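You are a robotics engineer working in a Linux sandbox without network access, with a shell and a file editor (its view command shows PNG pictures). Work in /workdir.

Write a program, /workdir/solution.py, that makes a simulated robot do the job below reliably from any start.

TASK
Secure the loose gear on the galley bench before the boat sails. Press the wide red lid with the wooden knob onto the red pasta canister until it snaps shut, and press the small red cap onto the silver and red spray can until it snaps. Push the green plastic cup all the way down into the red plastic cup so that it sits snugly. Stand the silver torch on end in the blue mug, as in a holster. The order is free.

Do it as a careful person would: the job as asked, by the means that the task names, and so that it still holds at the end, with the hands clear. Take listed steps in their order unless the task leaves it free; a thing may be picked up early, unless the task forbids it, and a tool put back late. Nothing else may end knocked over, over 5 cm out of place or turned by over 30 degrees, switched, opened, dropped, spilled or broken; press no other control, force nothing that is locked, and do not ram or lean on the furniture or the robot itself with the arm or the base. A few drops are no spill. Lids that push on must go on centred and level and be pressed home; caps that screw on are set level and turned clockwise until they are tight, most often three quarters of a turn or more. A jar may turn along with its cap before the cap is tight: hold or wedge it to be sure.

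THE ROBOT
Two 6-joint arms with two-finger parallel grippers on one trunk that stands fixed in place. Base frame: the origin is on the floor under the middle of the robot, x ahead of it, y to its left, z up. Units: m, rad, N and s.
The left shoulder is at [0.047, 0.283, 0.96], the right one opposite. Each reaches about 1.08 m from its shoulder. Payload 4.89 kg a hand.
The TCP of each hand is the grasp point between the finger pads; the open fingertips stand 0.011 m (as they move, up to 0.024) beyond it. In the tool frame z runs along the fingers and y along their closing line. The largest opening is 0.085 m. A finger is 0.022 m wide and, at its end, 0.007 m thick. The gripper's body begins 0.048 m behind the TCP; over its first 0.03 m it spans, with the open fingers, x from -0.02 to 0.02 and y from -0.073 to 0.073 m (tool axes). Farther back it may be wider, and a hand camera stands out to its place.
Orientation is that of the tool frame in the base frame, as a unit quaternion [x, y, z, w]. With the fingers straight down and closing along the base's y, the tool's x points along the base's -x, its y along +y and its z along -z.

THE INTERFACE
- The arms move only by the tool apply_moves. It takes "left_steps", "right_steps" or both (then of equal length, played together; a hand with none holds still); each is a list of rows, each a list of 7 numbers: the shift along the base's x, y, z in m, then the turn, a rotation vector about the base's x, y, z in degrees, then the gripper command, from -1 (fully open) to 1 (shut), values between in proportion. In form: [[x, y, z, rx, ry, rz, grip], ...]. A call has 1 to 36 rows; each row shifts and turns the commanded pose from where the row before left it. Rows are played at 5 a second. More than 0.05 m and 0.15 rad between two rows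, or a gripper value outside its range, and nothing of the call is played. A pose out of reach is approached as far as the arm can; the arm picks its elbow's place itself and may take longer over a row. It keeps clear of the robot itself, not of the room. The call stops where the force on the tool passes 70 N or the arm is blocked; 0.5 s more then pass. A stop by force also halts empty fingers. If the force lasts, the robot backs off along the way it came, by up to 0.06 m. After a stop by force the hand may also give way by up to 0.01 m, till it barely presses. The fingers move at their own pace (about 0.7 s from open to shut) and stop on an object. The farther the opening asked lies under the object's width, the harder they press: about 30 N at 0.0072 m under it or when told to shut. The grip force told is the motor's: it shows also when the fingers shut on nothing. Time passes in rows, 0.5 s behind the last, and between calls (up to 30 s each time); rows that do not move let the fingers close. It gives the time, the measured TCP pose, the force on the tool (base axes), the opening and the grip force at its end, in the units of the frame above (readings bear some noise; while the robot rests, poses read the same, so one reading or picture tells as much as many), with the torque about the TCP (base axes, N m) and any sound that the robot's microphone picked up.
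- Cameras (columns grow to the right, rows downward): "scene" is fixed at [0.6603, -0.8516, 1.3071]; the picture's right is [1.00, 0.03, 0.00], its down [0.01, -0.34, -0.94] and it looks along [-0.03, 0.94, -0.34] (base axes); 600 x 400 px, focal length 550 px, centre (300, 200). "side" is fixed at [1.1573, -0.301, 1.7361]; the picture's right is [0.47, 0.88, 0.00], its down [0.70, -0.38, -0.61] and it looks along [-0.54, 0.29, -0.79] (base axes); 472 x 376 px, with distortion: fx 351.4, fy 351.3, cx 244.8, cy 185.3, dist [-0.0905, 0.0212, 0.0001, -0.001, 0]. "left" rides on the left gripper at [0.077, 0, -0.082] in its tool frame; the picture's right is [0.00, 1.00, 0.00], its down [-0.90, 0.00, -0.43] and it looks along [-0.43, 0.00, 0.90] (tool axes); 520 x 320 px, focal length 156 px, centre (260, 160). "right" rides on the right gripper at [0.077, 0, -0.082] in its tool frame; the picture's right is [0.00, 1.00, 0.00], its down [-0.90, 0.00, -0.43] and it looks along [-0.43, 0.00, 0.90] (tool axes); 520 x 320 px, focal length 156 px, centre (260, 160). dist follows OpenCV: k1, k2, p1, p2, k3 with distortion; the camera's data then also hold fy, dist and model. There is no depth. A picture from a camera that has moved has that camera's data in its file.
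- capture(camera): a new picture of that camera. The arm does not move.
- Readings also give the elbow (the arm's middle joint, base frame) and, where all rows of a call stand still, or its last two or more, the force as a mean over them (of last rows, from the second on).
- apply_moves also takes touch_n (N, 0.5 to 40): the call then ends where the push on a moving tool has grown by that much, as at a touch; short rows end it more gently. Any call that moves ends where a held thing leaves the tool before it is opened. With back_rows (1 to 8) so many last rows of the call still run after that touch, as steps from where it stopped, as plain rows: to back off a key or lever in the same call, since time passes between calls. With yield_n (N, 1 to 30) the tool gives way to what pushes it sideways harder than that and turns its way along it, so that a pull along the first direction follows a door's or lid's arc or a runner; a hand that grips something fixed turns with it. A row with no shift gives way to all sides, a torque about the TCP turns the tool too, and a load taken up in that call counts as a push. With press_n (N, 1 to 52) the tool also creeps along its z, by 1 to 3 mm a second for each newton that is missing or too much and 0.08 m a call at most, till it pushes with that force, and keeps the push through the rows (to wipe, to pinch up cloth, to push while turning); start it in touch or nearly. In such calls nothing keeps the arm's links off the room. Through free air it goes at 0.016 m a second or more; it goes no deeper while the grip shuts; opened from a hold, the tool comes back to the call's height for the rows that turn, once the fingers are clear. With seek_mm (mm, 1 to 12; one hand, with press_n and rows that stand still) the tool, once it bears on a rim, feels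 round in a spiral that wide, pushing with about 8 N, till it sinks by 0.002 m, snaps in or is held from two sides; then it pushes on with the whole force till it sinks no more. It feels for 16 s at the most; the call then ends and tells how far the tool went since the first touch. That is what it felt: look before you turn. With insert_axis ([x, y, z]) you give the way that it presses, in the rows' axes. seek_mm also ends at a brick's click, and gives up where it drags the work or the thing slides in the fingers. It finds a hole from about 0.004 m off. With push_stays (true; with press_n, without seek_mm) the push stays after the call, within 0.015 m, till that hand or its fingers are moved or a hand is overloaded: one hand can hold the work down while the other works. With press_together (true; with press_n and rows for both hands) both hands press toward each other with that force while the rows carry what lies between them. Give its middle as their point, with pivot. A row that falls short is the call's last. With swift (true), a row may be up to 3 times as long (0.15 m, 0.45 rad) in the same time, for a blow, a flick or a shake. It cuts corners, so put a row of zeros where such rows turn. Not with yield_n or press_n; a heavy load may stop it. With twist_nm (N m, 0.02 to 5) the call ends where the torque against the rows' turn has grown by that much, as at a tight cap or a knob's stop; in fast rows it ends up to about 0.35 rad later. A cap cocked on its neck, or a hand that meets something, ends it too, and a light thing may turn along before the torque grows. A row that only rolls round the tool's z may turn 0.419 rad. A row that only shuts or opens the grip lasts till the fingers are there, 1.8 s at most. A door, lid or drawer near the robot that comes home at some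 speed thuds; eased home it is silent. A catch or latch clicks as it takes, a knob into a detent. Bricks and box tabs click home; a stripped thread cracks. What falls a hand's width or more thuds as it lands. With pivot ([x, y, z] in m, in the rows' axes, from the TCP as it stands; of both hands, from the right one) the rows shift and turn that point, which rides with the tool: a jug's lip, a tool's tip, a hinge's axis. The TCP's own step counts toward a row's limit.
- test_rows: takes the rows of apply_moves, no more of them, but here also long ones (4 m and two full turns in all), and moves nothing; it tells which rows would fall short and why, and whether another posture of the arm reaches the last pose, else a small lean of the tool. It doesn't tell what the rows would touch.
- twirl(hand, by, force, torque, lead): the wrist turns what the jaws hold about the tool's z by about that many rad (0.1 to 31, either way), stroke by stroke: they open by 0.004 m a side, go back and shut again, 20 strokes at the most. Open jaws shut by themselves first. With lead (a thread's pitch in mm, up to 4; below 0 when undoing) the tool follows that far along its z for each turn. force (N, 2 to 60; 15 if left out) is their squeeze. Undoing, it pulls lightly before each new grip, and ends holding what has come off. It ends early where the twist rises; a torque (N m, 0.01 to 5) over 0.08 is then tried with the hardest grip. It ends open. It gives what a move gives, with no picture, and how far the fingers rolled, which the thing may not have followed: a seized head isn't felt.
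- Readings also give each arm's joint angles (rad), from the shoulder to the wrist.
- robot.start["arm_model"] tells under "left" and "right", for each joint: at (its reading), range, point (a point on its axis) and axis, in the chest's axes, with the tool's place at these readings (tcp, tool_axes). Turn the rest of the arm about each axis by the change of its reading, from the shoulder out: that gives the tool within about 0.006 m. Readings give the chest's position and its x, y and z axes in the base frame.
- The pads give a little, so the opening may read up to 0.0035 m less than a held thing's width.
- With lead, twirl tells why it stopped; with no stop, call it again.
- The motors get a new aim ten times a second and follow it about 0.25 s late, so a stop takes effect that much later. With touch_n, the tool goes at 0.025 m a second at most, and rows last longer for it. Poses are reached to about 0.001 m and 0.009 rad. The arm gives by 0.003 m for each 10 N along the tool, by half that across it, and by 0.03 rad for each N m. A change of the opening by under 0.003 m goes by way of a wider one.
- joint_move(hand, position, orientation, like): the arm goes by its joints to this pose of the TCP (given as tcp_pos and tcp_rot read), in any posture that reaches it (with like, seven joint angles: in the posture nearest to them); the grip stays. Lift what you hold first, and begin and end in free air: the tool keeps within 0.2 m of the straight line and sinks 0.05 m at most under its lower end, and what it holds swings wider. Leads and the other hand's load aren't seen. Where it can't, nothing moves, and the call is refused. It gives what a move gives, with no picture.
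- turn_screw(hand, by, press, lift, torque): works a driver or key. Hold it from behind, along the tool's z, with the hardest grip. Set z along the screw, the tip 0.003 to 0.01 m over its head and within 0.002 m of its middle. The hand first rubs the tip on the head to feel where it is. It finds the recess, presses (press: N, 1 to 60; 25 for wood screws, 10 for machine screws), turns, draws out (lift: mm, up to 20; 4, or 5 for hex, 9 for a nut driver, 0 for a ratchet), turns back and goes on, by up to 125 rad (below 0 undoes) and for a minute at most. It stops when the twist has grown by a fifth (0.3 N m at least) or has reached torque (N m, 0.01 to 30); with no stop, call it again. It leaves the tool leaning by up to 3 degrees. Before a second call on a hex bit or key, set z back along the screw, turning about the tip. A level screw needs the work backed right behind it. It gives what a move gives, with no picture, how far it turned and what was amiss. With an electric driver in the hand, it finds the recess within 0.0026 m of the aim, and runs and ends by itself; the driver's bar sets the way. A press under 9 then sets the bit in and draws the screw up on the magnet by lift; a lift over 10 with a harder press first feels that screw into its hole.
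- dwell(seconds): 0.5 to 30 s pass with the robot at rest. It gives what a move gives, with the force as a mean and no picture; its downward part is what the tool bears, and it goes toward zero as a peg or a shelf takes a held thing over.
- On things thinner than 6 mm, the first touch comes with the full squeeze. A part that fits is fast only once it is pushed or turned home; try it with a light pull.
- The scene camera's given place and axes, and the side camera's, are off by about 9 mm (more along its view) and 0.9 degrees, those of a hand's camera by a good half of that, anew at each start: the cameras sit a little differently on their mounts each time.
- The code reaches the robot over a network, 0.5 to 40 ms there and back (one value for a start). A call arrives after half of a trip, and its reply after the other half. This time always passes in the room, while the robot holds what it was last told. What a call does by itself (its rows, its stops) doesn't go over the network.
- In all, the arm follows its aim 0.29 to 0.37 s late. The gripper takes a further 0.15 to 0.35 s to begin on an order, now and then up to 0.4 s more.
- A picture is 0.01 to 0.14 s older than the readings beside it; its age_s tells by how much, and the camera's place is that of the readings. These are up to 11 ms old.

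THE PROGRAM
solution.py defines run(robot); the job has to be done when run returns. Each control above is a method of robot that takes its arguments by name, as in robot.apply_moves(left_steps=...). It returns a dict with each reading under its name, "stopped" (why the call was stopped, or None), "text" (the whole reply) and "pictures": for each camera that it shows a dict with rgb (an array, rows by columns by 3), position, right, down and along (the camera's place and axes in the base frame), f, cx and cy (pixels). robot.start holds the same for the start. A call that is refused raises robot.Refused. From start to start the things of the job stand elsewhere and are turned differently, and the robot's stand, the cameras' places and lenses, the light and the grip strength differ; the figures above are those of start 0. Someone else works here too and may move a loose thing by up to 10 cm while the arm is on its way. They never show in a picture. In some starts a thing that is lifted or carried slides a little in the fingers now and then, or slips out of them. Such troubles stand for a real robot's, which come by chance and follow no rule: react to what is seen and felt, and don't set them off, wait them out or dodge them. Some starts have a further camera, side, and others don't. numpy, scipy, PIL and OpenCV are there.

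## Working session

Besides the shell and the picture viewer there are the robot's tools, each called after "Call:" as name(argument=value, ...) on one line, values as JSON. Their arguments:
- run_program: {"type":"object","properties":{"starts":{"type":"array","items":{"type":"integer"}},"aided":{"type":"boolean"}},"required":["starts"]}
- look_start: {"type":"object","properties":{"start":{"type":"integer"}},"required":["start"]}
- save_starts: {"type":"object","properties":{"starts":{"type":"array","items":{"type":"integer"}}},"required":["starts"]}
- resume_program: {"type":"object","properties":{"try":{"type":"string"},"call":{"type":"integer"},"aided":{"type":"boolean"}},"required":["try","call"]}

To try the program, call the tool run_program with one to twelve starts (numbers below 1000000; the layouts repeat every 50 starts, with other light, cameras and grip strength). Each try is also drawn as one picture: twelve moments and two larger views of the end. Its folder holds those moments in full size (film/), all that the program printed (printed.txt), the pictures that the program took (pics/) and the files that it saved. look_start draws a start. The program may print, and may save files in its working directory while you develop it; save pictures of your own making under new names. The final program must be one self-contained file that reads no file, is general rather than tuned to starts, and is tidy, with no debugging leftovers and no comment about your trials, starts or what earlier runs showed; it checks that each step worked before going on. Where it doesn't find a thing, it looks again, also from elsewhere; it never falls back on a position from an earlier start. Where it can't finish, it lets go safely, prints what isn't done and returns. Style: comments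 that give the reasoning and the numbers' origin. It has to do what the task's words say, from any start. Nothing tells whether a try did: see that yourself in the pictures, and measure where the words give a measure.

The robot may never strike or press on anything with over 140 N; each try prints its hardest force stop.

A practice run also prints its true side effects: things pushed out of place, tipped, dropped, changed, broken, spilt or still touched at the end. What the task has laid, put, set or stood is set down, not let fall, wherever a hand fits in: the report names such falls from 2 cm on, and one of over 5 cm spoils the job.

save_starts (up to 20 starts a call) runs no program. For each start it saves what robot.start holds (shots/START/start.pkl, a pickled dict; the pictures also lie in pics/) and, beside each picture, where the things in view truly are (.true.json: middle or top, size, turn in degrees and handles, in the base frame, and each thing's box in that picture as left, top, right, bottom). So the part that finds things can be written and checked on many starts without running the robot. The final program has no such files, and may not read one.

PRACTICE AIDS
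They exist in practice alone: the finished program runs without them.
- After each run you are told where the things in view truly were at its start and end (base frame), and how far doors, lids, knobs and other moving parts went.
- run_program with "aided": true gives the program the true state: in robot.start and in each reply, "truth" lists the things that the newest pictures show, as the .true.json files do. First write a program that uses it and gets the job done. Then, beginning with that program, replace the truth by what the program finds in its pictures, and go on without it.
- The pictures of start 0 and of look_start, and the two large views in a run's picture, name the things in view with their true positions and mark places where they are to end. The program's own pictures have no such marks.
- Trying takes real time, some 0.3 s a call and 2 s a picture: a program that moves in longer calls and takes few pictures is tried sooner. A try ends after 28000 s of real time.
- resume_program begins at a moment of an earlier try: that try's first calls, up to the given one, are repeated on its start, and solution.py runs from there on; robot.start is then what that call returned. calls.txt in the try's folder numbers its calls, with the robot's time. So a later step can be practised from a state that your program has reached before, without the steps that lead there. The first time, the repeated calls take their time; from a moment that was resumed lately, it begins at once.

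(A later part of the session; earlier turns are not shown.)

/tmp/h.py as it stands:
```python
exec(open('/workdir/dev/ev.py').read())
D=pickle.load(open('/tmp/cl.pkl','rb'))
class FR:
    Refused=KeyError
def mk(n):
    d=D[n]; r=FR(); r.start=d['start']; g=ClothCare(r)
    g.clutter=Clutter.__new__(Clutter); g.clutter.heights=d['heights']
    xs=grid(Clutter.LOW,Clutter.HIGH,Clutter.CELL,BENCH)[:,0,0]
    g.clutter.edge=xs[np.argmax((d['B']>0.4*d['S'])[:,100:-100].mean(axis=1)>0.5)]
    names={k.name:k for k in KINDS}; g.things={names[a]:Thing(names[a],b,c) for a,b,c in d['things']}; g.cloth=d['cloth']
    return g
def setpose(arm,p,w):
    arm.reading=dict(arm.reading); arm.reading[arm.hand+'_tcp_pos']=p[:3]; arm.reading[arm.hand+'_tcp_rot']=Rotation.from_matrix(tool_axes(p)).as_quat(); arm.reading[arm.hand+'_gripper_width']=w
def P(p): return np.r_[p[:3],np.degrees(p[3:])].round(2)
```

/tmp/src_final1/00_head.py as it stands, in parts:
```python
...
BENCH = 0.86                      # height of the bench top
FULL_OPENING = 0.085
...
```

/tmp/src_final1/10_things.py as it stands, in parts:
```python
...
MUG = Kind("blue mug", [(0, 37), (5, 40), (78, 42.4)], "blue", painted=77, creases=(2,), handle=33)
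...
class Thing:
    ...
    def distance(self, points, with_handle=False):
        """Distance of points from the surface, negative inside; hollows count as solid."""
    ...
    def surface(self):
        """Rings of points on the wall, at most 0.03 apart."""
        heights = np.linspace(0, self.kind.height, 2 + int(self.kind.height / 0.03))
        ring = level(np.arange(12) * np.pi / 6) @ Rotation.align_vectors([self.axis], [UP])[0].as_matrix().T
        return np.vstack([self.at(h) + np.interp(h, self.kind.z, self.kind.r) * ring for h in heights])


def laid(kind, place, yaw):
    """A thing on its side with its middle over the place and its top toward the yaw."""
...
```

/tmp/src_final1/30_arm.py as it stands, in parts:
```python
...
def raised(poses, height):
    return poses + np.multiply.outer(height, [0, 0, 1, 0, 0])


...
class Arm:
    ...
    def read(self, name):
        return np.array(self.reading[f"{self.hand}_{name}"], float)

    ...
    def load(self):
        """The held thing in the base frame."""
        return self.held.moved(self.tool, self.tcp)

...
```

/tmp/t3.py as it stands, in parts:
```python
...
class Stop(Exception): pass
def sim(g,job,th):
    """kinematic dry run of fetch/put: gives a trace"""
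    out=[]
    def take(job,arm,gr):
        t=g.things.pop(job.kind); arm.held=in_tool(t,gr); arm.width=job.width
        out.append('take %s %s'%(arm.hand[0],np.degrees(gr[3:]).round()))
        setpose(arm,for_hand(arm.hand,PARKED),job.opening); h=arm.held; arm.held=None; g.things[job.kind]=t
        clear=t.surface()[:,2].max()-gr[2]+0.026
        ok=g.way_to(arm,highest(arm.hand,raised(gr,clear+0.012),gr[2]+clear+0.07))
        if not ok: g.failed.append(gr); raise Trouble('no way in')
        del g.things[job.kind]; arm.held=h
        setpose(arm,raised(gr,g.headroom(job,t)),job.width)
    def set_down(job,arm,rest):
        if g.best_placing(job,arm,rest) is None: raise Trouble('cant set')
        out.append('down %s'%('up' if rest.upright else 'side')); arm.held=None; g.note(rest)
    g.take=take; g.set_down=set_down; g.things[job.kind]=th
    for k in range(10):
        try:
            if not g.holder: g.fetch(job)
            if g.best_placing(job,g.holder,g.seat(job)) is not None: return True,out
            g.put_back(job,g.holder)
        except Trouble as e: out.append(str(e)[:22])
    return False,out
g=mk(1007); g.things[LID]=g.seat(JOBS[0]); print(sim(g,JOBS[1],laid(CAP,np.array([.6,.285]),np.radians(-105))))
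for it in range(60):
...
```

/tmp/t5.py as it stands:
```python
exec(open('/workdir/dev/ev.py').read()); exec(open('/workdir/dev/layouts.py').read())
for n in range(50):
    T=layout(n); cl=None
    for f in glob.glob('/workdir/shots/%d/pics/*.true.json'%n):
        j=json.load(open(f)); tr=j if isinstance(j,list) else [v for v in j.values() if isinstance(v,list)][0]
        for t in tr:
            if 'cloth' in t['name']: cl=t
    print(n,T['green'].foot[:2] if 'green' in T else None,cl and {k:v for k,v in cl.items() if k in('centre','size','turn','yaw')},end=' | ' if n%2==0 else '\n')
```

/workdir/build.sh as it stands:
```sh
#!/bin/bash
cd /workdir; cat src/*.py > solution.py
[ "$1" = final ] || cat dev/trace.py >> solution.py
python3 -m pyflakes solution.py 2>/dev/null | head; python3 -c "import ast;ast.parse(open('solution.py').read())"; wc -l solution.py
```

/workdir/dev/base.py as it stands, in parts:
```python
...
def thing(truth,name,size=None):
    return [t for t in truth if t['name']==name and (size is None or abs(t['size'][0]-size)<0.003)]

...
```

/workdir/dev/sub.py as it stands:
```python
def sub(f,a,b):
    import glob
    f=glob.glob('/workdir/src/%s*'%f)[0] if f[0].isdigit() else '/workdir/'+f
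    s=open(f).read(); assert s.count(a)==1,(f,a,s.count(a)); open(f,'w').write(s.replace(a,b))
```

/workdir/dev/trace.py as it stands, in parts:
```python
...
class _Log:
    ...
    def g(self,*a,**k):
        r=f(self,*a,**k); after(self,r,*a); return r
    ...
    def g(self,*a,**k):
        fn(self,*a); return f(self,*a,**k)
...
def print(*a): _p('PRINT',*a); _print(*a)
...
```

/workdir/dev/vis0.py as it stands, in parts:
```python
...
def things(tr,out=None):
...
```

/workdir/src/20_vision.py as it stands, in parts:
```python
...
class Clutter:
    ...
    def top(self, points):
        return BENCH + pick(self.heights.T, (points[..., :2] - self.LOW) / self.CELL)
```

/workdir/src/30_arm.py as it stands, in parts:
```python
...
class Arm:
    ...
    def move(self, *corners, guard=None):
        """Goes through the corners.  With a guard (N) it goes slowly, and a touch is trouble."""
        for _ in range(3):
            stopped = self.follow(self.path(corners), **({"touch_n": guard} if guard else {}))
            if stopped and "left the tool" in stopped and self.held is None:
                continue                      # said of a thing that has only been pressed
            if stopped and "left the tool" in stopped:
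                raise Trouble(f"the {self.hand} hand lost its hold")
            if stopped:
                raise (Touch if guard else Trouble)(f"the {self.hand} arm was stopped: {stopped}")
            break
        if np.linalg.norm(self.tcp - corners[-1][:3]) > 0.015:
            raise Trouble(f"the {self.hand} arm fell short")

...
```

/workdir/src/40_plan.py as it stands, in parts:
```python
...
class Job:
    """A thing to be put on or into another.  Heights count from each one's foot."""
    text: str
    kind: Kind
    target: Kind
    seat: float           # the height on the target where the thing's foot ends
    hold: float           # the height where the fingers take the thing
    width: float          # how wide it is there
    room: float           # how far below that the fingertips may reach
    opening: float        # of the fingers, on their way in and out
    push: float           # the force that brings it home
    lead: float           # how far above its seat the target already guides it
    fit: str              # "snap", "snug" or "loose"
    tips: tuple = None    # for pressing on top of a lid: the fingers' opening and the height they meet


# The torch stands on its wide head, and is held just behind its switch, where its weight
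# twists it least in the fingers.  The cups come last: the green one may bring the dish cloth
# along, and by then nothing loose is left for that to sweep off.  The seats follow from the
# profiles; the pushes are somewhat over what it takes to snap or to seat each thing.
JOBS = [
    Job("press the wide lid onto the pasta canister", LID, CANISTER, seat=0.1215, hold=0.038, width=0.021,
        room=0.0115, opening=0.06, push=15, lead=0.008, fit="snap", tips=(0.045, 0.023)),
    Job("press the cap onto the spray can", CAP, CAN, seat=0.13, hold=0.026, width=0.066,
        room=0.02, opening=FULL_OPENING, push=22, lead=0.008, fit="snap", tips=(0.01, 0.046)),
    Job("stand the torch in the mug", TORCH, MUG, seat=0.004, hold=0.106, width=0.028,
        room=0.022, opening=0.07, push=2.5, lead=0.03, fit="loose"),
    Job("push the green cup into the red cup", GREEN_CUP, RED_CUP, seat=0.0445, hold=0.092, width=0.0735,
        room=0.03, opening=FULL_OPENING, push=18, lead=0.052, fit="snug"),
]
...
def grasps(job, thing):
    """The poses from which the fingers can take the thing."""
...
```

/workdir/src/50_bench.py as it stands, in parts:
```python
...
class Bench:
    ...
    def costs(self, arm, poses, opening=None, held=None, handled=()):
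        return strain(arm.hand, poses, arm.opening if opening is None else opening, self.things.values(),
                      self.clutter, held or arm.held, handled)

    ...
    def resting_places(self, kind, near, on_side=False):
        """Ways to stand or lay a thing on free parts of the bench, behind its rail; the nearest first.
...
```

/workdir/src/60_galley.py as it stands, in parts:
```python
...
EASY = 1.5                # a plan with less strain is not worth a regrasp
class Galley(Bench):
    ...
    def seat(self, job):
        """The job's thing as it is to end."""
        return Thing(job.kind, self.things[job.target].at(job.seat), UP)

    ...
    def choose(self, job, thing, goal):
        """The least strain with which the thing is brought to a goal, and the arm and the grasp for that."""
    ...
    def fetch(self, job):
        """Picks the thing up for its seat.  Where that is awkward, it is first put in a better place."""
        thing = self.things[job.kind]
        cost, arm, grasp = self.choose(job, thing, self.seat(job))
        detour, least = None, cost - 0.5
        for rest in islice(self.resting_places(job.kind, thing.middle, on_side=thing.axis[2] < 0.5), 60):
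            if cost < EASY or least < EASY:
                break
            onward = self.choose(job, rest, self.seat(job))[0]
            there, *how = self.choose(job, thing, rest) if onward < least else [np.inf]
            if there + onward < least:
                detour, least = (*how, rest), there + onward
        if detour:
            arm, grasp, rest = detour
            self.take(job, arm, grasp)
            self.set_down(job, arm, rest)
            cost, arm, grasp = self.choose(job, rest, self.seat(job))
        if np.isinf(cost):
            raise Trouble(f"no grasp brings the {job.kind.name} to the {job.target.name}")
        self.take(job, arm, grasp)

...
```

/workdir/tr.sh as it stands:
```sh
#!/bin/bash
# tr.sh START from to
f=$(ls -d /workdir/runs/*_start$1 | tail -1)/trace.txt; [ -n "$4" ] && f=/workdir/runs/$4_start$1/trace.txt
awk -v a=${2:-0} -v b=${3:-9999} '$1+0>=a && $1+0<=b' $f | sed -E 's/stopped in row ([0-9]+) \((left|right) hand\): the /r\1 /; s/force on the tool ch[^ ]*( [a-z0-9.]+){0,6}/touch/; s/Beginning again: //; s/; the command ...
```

```bash
cd /workdir; ./sum.py; cat /tmp/t3.txt
```

```text
079_start309 | 22:lid/R SEEK snap T[-0.7 0.4 2.3] | 49:cap/L snap T[-0.8 -0.2 0.4] | 73:torch/R T[-1. -1.9 -1.2] | 100:cup/L T[-2. -0.2 -0.1] | 265.1s cpu 17
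079_start312 | 22:lid/R snap T[-0.3 0.2 1.4] | 47:cap/L snap T[-0.6 -0.1 0.7] | 72:torch/L <84:left hand lost its hold.> | 94:torch/L T[-6.1 3.8 -2.5] | 124:cup/L <130:touch> | 133:cup/L <148:dish cloth has caught on green cup.> WALL PEEL LAY SETDOWN | 189:cup/L thud <201:left hand lost its hold.> | 232:cup/L <239:touch> | 242:cup/L <248:touch> | 251:cup/L <257:touch> | 260:cup/L SETDOWN | 278:cup/L T[-1. 0.5 1.] LAY LAY TIDYT | 782.9s cpu 52
079_start322 | 22:lid/R <33:right hand lost its hold.> | 43:lid/R SEEK snap T[0. 0. 2.1] | 69:cap/L snap T[-0.3 -0.2 0.9] | 94:torch/L T[0. 1.4 -0.7] | 119:cup/L <134:dish cloth has caught on green cup.> WALL PEEL PEEL LAY SETDOWN | 182:cup/L T[-2.4 -0.2 1.9] LAY TIDYT | 527.4s cpu 22
079_start337 | 22:lid/R snap T[0.2 0.4 2.6] | 49:cap/L snap T[-0.6 -0.1 0.] | 76:torch/R T[0.7 2.7 -1.8] | 107:cup/L <123:dish cloth has caught on green cup.> WALL PEEL LAY SETDOWN | 161:cup/L T[-1.2 -0.7 -0.5] LAY TIDYT | 480.5s cpu 18
079_start344 | 22:lid/R snap T[-0.2 0.3 1.7] | 47:cap/L snap T[-0.8 0.1 -0.1] | 73:torch/R SETDOWN | 93:torch/R T[3. -4.4 -1.4] | 119:cup/L <134:dish cloth has caught on green cup.> WALL PEEL LAY SETDOWN PEEL LAY | 191:cup/L <196:green cup is not where it was.> | 205:cup/L T[-2.2 -0. -0.1] LAY TIDYT | 589.4s cpu 22
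079_start345 | 22:lid/R snap T[-0.1 0. 1.5] | 48:cap/L snap T[-0.8 -0.3 0.4] | 74:torch/L <84:left hand lost its hold.> | 95:torch/L T[-0.9 -5.7 -3.] | 122:cup/L T[-1.6 -0.4 0.2] | 304.1s cpu 19
(True, ['take l [-105.    7.]', 'down side', 'take l [  0. -45.]'])
268 torch [0.7365 0.0839] -60 True 3s ['take l [-60.   0.]', 'down side', 'take l [  0. -22.]']
262 green cup [ 0.7537 -0.019 ] -98 False 52s ['no grasp brings the gr', 'no grasp brings the gr', 'no grasp brings the gr', 'no grasp brings the gr', 'no grasp brings the gr', 'no grasp brings the gr', 'no grasp brings the gr', 'no grasp brings the gr']
250 torch [ 0.6823 -0.0863] -97 False 51s ['no grasp brings the to', 'no grasp brings the to', 'no grasp brings the to', 'no grasp brings the to', 'no grasp brings the to', 'no grasp brings the to', 'no grasp brings the to', 'no grasp brings the to']
248 spray can cap [0.6157 0.2143] -87 False 50s ['no grasp brings the sp', 'no grasp brings the sp', 'no grasp brings the sp', 'no grasp brings the sp', 'no grasp brings the sp', 'no grasp brings the sp', 'no grasp brings the sp', 'no grasp brings the sp']
247 green cup [0.8597 0.0296] 24 True 4s ['take l [204. -22.]', 'down side', 'take l [ 90. -45.]']
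1007 torch [ 0.588 -0.111] -33 False 79s ['no grasp brings the to', 'no grasp brings the to', 'no grasp brings the to', 'no grasp brings the to', 'no grasp brings the to', 'no grasp brings the to', 'no grasp brings the to', 'no grasp brings the to']
268 spray can cap [0.7127 0.2646] -68 True 6s ['take l [-68.  22.]', 'down side', 'take l [30. -7.]']
253 green cup [0.8702 0.0453] -50 False 44s ['no grasp brings the gr', 'no grasp brings the gr', 'no grasp brings the gr', 'no grasp brings the gr', 'no grasp brings the gr', 'no grasp brings the gr', 'no grasp brings the gr', 'no grasp brings the gr']
262 torch [ 0.7323 -0.0276] 170 False 61s ['no grasp brings the to', 'no grasp brings the to', 'no grasp brings the to', 'no grasp brings the to', 'no grasp brings the to', 'no grasp brings the to', 'no grasp brings the to', 'no grasp brings the to']
250 spray can cap [0.8849 0.3751] 59 True 5s ['take l [239.   0.]', 'down side', 'take l [-90. -38.]']
247 torch [0.7071 0.1429] -2 False 29s ['no grasp brings the to', 'no grasp brings the to', 'no grasp brings the to', 'no grasp brings the to', 'no grasp brings the to', 'no grasp brings the to', 'no grasp brings the to', 'no grasp brings the to']
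246 spray can cap [0.6282 0.4486] -73 True 5s ['take l [107. -53.]', 'down side', 'take l [120.  -7.]']
245 green cup [1.0245 0.0217] 41 False 32s ['no grasp brings the gr', 'no grasp brings the gr', 'no grasp brings the gr', 'no grasp brings the gr', 'no grasp brings the gr', 'no grasp brings the gr', 'no grasp brings the gr', 'no grasp brings the gr']
299 green cup [0.9254 0.088 ] -84 True 5s ['take l [ 96. -38.]', 'down side', 'take l [-120.  -38.]']
287 torch [ 0.5852 -0.0912] -24 False 36s ['no grasp brings the to', 'no grasp brings the to', 'no grasp brings the to', 'no grasp brings the to', 'no grasp brings the to', 'no grasp brings the to', 'no grasp brings the to', 'no grasp brings the to']
268 green cup [0.786  0.0318] 101 True 6s ['take l [281.  15.]', 'down up', 'take r [30.  7.]']
292 green cup [0.8194 0.2551] -160 True 5s ['take l [-160.   22.]', 'down side', 'take l [-120.   -7.]']
274 torch [ 0.5768 -0.0531] -102 True 1s ['take l [-102.    0.]', 'down side', 'take l [ 30. -30.]']
246 green cup [0.8033 0.1593] -9 True 1s ['take l [-9. 15.]', 'down side', 'take l [ 60. -30.]']
1007 green cup [0.8641 0.131 ] 58 True 1s ['take l [58. 22.]', 'down side', 'take l [ 90. -22.]']
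299 torch [ 0.6075 -0.1049] -64 False 69s ['no grasp brings the to', 'no grasp brings the to', 'no grasp brings the to', 'no grasp brings the to', 'no grasp brings the to', 'no grasp brings the to', 'no grasp brings the to', 'no grasp brings the to']
268 torch [ 0.7288 -0.0778] -133 False 25s ['no grasp brings the to', 'no grasp brings the to', 'no grasp brings the to', 'no grasp brings the to', 'no grasp brings the to', 'no grasp brings the to', 'no grasp brings the to', 'no grasp brings the to']
294 green cup [0.8731 0.1275] 40 True 1s ['take l [40. 15.]', 'down side', 'take l [ 90. -45.]']
262 green cup [ 0.916  -0.0522] 93 False 28s ['no grasp brings the gr', 'no grasp brings the gr', 'no grasp brings the gr', 'no grasp brings the gr', 'no grasp brings the gr', 'no grasp brings the gr', 'no grasp brings the gr', 'no grasp brings the gr']
```

```bash
cd /workdir; cat > /tmp/t4.py <<'E'
exec(open('/tmp/h.py').read())
rng=np.random.default_rng(0)
def taking(g,job,thing):
    poses=grasps(job,thing)
    return min(sum(s*g.costs(arm,raised(poses,l),job.opening,handled=[thing]) for s,l in ((1,0),(.3,.05),(.3,.11))).min() for arm in g.arms)
ims=[]; cases=[]; N=0
for it in range(144):
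    n=list(D)[it%16]; g=mk(n); j=[1,3,2][it%3]; job=JOBS[j]
    for jj in JOBS[:j]: g.things[jj.kind]=g.seat(jj)
    a,b=g.things.pop(job.kind).middle,g.things[job.target].middle
    while True:
        p=a+rng.random()*(b-a)+rng.normal(size=3)*0.06; th=laid(job.kind,p,rng.random()*6.28); pts=th.surface()
        if pts[:,0].min()>g.clutter.edge-0.02 and all(t.distance(pts).min()>0.002 for t in g.things.values()) and g.clutter.top(th.middle)<BENCH+0.02: break
    if np.isfinite(taking(g,job,th)): continue
    cases.append((n,j,th.foot,th.axis))
    res={}
    def T(name,jb):
        res[name]=taking(g,jb,th)
    nar=min(job.opening,job.width+0.014)
    T('narrow',replace(job,opening=nar))
    MUG.handle=0; T('nohandle',job); T('nh+narrow',replace(job,opening=nar))
    for h in {2:(0.135,0.155,0.07,0.02),3:(0.06,0.04,0.02),1:(0.012,0.036)}[j]:
        w=2*np.interp(h,job.kind.z,job.kind.r); T('h%.3f'%h,replace(job,hold=h,width=w,opening=min(0.085,w+0.014)))
    MUG.handle=0.033
    near=min(g.things.values(),key=lambda t:t.distance(pts).min())
    print(n,job.kind.name,near.kind.name,'%.3f'%near.distance(pts).min(),{k:round(float(v),1) for k,v in res.items() if np.isfinite(v)})
pickle.dump(cases,open('/tmp/cases.pkl','wb')); print(len(cases))
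E
time python3 /tmp/t4.py; ./tr.sh 312 120 135 079 | cut -c1-200;  ./tr.sh 312 196 280 079 | cut -c1-200
```

```text
262 green cup blue mug 0.032 {'nohandle': 0.6, 'nh+narrow': 0.6, 'h0.060': 0.0, 'h0.040': 0.0, 'h0.020': 0.0}
250 torch blue mug 0.021 {'nohandle': 1.6, 'nh+narrow': 0.8, 'h0.070': 0.0, 'h0.020': 0.0}
248 spray can cap spray can 0.005 {}
1007 torch red cup 0.019 {'nohandle': 0.4, 'nh+narrow': 0.5, 'h0.135': 1.1, 'h0.070': 0.3, 'h0.020': 0.3}
253 green cup red cup 0.025 {'h0.040': 2.2, 'h0.020': 0.5}
262 torch blue mug 0.042 {'nohandle': 1.5, 'nh+narrow': 1.3, 'h0.135': 3.8, 'h0.155': 1.0, 'h0.070': 0.0, 'h0.020': 0.0}
247 torch spray can 0.028 {'h0.020': 0.2}
245 green cup red cup 0.224 {}
287 torch red cup 0.048 {'nohandle': 0.5, 'nh+narrow': 0.6, 'h0.135': 1.3, 'h0.155': 0.8, 'h0.070': 0.4, 'h0.020': 0.3}
299 torch blue mug 0.014 {'h0.155': 1.3, 'h0.070': 2.7, 'h0.020': 0.3}
268 torch blue mug 0.009 {'h0.070': 2.7, 'h0.020': 0.4}
262 green cup red cup 0.088 {'h0.060': 5.8, 'h0.020': 7.5}
1007 torch blue mug 0.022 {'nohandle': 2.3, 'nh+narrow': 2.3, 'h0.135': 2.1, 'h0.155': 1.1, 'h0.070': 3.0}
274 green cup red cup 0.004 {'h0.060': 1.0, 'h0.040': 0.4, 'h0.020': 0.0}
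250 spray can cap spray can 0.012 {}
292 green cup spray can 0.005 {'h0.020': 4.4}
268 torch blue mug 0.078 {'narrow': 3.3, 'nohandle': 0.3, 'nh+narrow': 0.4, 'h0.135': 0.4, 'h0.155': 0.4, 'h0.070': 0.4, 'h0.020': 0.3}
247 green cup spray can 0.017 {'h0.020': 2.7}
1007 torch blue mug 0.015 {'h0.135': 1.9, 'h0.155': 0.3, 'h0.020': 0.5}
262 torch blue mug 0.023 {'nohandle': 0.5, 'nh+narrow': 0.2, 'h0.135': 2.2, 'h0.070': 0.0, 'h0.020': 0.0}
262 spray can cap spray can 0.005 {}
246 green cup red cup 0.012 {'h0.060': 6.3, 'h0.040': 6.5, 'h0.020': 6.3}
22
124 253.7 target blue mug at [658 -115 899] err [0.9 -3.4 35 ] tilt 0.0/None 0.90 
124 253.7 inspect torch at [654 -110 944] err [0.9 -3.1 -1.6] tilt 1.8/93 [0 0 1] 0.49
124 253.7 covering 1.00
124 253.7 inspect True [-6.1 3.8 -2.5]
124 253.7 TAKE green cup left [906.1 284.4 952 ] [350 30]
127 260.0 confirm green cup at [905 285 910] err [0.9 -0.4 -1 ] tilt 0.0/0 n 156 sup 0.91
129 263.3 confirm green cup at [905 285 910] err [0.9 -0.5 -1 ] tilt 0.0/0 n 162 sup 0.90
130 265.9 move left 4 z 0.9598 F [-0.4, -0.9, 0.0] w 0.0849 r5 touch 
130 265.9 PRINT the left arm was stopped: r5 touch
133 270.4 TAKE green cup left [904.9 284.5 952 ] [70 37.5]
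196 426.2 confirm green cup at [662 388 910] err [1.2 -0.6 -0 ] tilt 0.0/0 n 135 sup 0.92
200 431.1 load green cup at [662 388 934] err [0.4 0.2 0.2] tilt 0.1/0 held [46.6 0 79.8] seen [-0.1 -0.9 -0.8] 1.00 [] w 0.0736
201 435.0 move left None z 1.1076 F [-1.4, 1.5, -0.3] w 0.0 thud r15 held thing left the tool;
201 435.0 PRINT the left hand lost its hold.
232 505.9 find green cup at [780 367 892] err [0.9 -0.3 0.4] tilt 85.4/86 [1 0.1 0.1] 0.88
232 505.9 find green cup at [780 367 892] err [0.9 -0.3 0.4] tilt 85.4/86 [1 0.1 0.1] 0.88
232 505.9 TAKE green cup left [821.7 369.2 895.7] [3.5 15 ]
236 528.2 confirm green cup at [780 366 892] err [0.7 -0.9 0.4] tilt 85.4/86 n 120 sup 0.98
238 531.5 confirm green cup at [780 366 892] err [0.8 -0.9 0.4] tilt 85.4/86 n 120 sup 0.98
239 535.4 move left 4 z 0.9019 F [0.1, -0.4, 1.5] w 0.0853 r5 touch 
239 535.4 PRINT the left arm was stopped: r5 touch
242 540.3 TAKE green cup left [821.6 368.9 895.7] [3.7 15 ]
245 549.4 confirm green cup at [780 366 892] err [0.8 -0.9 0.4] tilt 85.4/86 n 120 sup 0.99
247 552.7 confirm green cup at [780 366 892] err [0.8 -0.9 0.4] tilt 85.4/86 n 120 sup 0.99
248 556.7 move left 4 z 0.9008 F [-0.3, -0.7, 1.1] w 0.0853 r5 touch 
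248 556.7 PRINT the left arm was stopped: r5 touch
251 561.5 TAKE green cup left [821.5 368.8 895.7] [3.7 -15 ]
254 571.6 confirm green cup at [780 366 892] err [0.8 -0.9 0.4] tilt 85.4/86 n 119 sup 0.99
256 574.9 confirm green cup at [780 366 892] err [0.7 -0.9 0.4] tilt 85.4/86 n 118 sup 0.99
257 578.2 move left 4 z 0.9182 F [-0.7, 0.1, 1.5] w 0.0853 r3 touch 
257 578.2 PRINT the left arm was stopped: r3 touch
260 582.7 TAKE green cup left [821.5 368.8 895.7] [3.7 15 ]
263 592.4 confirm green cup at [780 366 892] err [0.8 -0.9 0.4] tilt 85.4/86 n 120 sup 0.99
265 595.8 confirm green cup at [780 366 892] err [0.8 -0.9 0.4] tilt 85.4/86 n 120 sup 0.99
267 599.8 confirm green cup at [780 366 892] err [0.8 -0.9 0.4] tilt 85.4/86 n 79 sup 0.98
271 604.9 load green cup at [779 366 918] err [1.4 -0 0 ] tilt 85.4/86 held [90.4 -0 -16.5] seen [-0.1 -0.6 -0.7] 0.97 [] w 0.0736
271 604.9 SETDOWN [740 390 892.4] [-0.5 0.9 0.1]
273 612.1 load green cup at [742 388 950] err [0.8 0.2 1.3] tilt 81.4/81 held [92.7 -1.2 -12.1] seen [0 0 0] 0.96 [] w 0.0736
275 614.2 load green cup at [741 391 917] err [1.3 -0.3 0.8] tilt 85.5/85 held [92.7 -1.2 -12.1] seen [0.2 0.1 0.4] 0.92 [] w 0.0736
276 618.6 move left 2.5 z 0.8947 F [-0.1, -0.3, 1.1] w 0.0736 r19 touch
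276 618.6 letgo [716.6 428.3 894.7] [-239.9 10.4] foot-goal [-0.4 1.3 1.4] f 42.0
278 621.7 TAKE green cup left [719.1 426.3 895.7] [120 -45]
real	0m2.498s
user	0m2.408s
sys	0m0.199s
```

```bash
cd /workdir; cat > /tmp/e2.py <<'E'
exec(open('/workdir/dev/sub.py').read())
sub('40','''    tips: tuple = None    # for pressing on top of a lid: the fingers' opening and the height they meet
''','''    tips: tuple = None    # for pressing on top of a lid: the fingers' opening and the height they meet
    spare: tuple = ()     # other holds, good only for moving it when it lies too close to something

    def held_at(self, hold):
        width = 2 * np.interp(hold, self.kind.z, self.kind.r)
        return replace(self, hold=hold, width=width, opening=min(width + 0.025, FULL_OPENING))
''')
sub('40','''push=2.5, lead=0.03, fit="loose"),''','''push=2.5, lead=0.03, fit="loose", spare=(0.13, 0.152, 0.022)),''')
sub('40','''push=18, lead=0.052, fit="snug"),''','''push=18, lead=0.052, fit="snug", spare=(0.05, 0.02)),''')
sub('60','''        detour, least = None, cost - 0.5
        for rest in islice(self.resting_places(job.kind, thing.middle, on_side=thing.axis[2] < 0.5), 60):
            if cost < EASY or least < EASY:
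                break
            onward = self.choose(job, rest, self.seat(job))[0]
            there, *how = self.choose(job, thing, rest) if onward < least else [np.inf]
            if there + onward < least:
                detour, least = (*how, rest), there + onward
        if detour:
            arm, grasp, rest = detour
            self.take(job, arm, grasp)
            self.set_down(job, arm, rest)
''','''        on_side = thing.axis[2] < 0.5
        holds = [(job, 0)] + [(job.held_at(hold), 1) for hold in job.spare if on_side]      # with their added strain
        detour, least = None, cost - 0.5
        for rest in islice(self.resting_places(job.kind, thing.middle, on_side), 60):
            if cost < EASY or least < EASY:
                break
            onward = self.choose(job, rest, self.seat(job))[0]
            for hold, added in holds:
                there, *how = self.choose(hold, thing, rest) if onward + added < least else [np.inf]
                if there + onward + added < least:
                    detour, least = (hold, *how, rest), there + onward + added
        if detour:
            hold, arm, grasp, rest = detour
            self.take(hold, arm, grasp)
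            self.set_down(hold, arm, rest)
''')
E
python3 /tmp/e2.py; ./build.sh; awk 'length>120' src/*.py
python3 - <<'E'
s=open('/tmp/t3.py').read()
s=s[:s.index('g=mk(1007)')].replace("range(10)","range(3)").replace("out.append('take %s %s'%(arm.hand[0],","out.append('take %.3f %s %s'%(job.hold,arm.hand[0],")
s+='''
for n,j,f,a in pickle.load(open('/tmp/cases.pkl','rb'))[int(sys.argv[1])::2]:
    g=mk(n); job=JOBS[j]
    if j==1: continue
    for jj in JOBS[:j]: g.things[jj.kind]=g.seat(jj)
    t=time.time(); ok,out=sim(g,job,Thing(job.kind,f,a)); print(n,job.kind.name,ok,'%.0fs'%(time.time()-t),out[:5])
'''
open('/tmp/t5.py','w').write(s)
E
export OMP_NUM_THREADS=1; timeout 150 python3 -u /tmp/t5.py 0 > /tmp/a.txt & timeout 150 python3 -u /tmp/t5.py 1 > /tmp/b.txt; wait; cat /tmp/a.txt /tmp/b.txt
```

```text
1869 solution.py
262 green cup True 8s ['take 0.020 l [-98.   0.]', 'down side', 'take 0.092 r [-60. -30.]']
253 green cup True 7s ['take 0.020 l [130. -22.]', 'down side', 'take 0.092 l [-150.  -45.]']
247 torch True 5s ['take 0.022 l [-2. 22.]', 'down side', 'take 0.106 l [150. -45.]']
287 torch True 5s ['take 0.022 l [-24.  15.]', 'down side', 'take 0.106 l [120. -53.]']
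268 torch True 4s ['take 0.022 l [47. -7.]', 'down side', 'take 0.106 r [-60. -22.]']
1007 torch True 7s ['take 0.152 r [ 94. -45.]', 'down side', 'take 0.106 r [-120.  -45.]']
268 torch True 7s ['take 0.152 l [-115.  -30.]', 'cant set']
1007 torch False 18s ['no grasp brings the to', 'no grasp brings the to', 'no grasp brings the to']
250 torch True 8s ['take 0.022 l [-97.   0.]', 'down side', 'take 0.106 l [-90. -22.]']
1007 torch True 9s ['take 0.022 r [-33.  22.]', 'down side', 'take 0.106 l [ 30. -30.]']
262 torch True 8s ['take 0.022 r [350.  -7.]', 'down side', 'take 0.106 l [  0. -22.]']
245 green cup False 12s ['no grasp brings the gr', 'no grasp brings the gr', 'no grasp brings the gr']
299 torch True 11s ['take 0.022 l [-64.  15.]', 'down side', 'take 0.106 r [-90. -45.]']
262 green cup True 4s ['take 0.020 r [273. -38.]', 'down side', 'take 0.092 r [-60.  -7.]']
274 green cup True 10s ['take 0.020 l [-134.    0.]', 'down side', 'take 0.092 l [120. -45.]']
292 green cup False 18s ['no grasp brings the gr', 'no grasp brings the gr', 'no grasp brings the gr']
247 green cup False 13s ['no grasp brings the gr', 'no grasp brings the gr', 'no grasp brings the gr']
262 torch True 8s ['take 0.022 l [-166.    0.]', 'down side', 'take 0.106 l [  0. -22.]']
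246 green cup True 9s ['take 0.020 l [-162.  -15.]', 'down side', 'take 0.092 l [ 60. -45.]']
```

```bash
cd /workdir; python3 - <<'E'
exec(open('/workdir/dev/sub.py').read())
sub('60','''        for rest in islice(self.resting_places(job.kind, thing.middle, on_side), 60):
            if cost < EASY or least < EASY:
                break
''','''        rests = self.resting_places(job.kind, thing.middle, on_side)
        # The nearest places are all tried; a sample of the farther ones only while there is no plan at all.
        for tried, rest in enumerate(chain(islice(rests, 60), islice(rests, 0, 420, 7))):
            if cost < EASY or least < (EASY if tried < 60 else np.inf):
                break
''')
E
./build.sh; awk 'length>120' src/*.py; sed -i 's/range(3)/range(2)/; s/    if j==1: continue/    if j==1 or n not in (1007,292,247,245): continue/' /tmp/t5.py
export OMP_NUM_THREADS=1; timeout 150 python3 -u /tmp/t5.py 0 > /tmp/a.txt & timeout 150 python3 -u /tmp/t5.py 1 > /tmp/b.txt; wait; cat /tmp/a.txt /tmp/b.txt; cat exp.sh; grep -n "TAKE\|inspect T" runs/079_start309/trace.txt
```

```text
1871 solution.py
247 torch True 5s ['take 0.022 l [-2. 22.]', 'down side', 'take 0.106 l [150. -45.]']
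1007 torch True 6s ['take 0.152 r [ 94. -45.]', 'down side', 'take 0.106 r [-120.  -45.]']
1007 torch False 20s ['no grasp brings the to', 'no grasp brings the to']
1007 torch True 8s ['take 0.022 r [-33.  22.]', 'down side', 'take 0.106 l [ 30. -30.]']
245 green cup False 20s ['no grasp brings the gr', 'no grasp brings the gr']
292 green cup False 18s ['no grasp brings the gr', 'no grasp brings the gr']
247 green cup False 17s ['no grasp brings the gr', 'no grasp brings the gr']
#!/bin/bash
cd /workdir; cat src/*.py dev/shim.py - > solution.py
17: 22  54.6 TAKE canister lid right [ 635.9 -310.4  912.1] [ 0. 15.]
31: 49 112.4 inspect True [-0.7  0.4  2.3]
32: 49 112.4 TAKE spray can cap left [658.9 430.1 886. ] [50.   7.5]
44: 73 157.1 inspect True [-0.8 -0.2  0.4]
45: 73 157.1 TAKE torch right [577.6 302.2 888.1] [-166.6  -37.5]
59:100 211.9 inspect True [-1.  -1.9 -1.2]
60:100 211.9 TAKE green cup left [790.  276.8 952. ] [0.  7.5]
74:127 262.5 inspect True [-2.  -0.2 -0.1]
```

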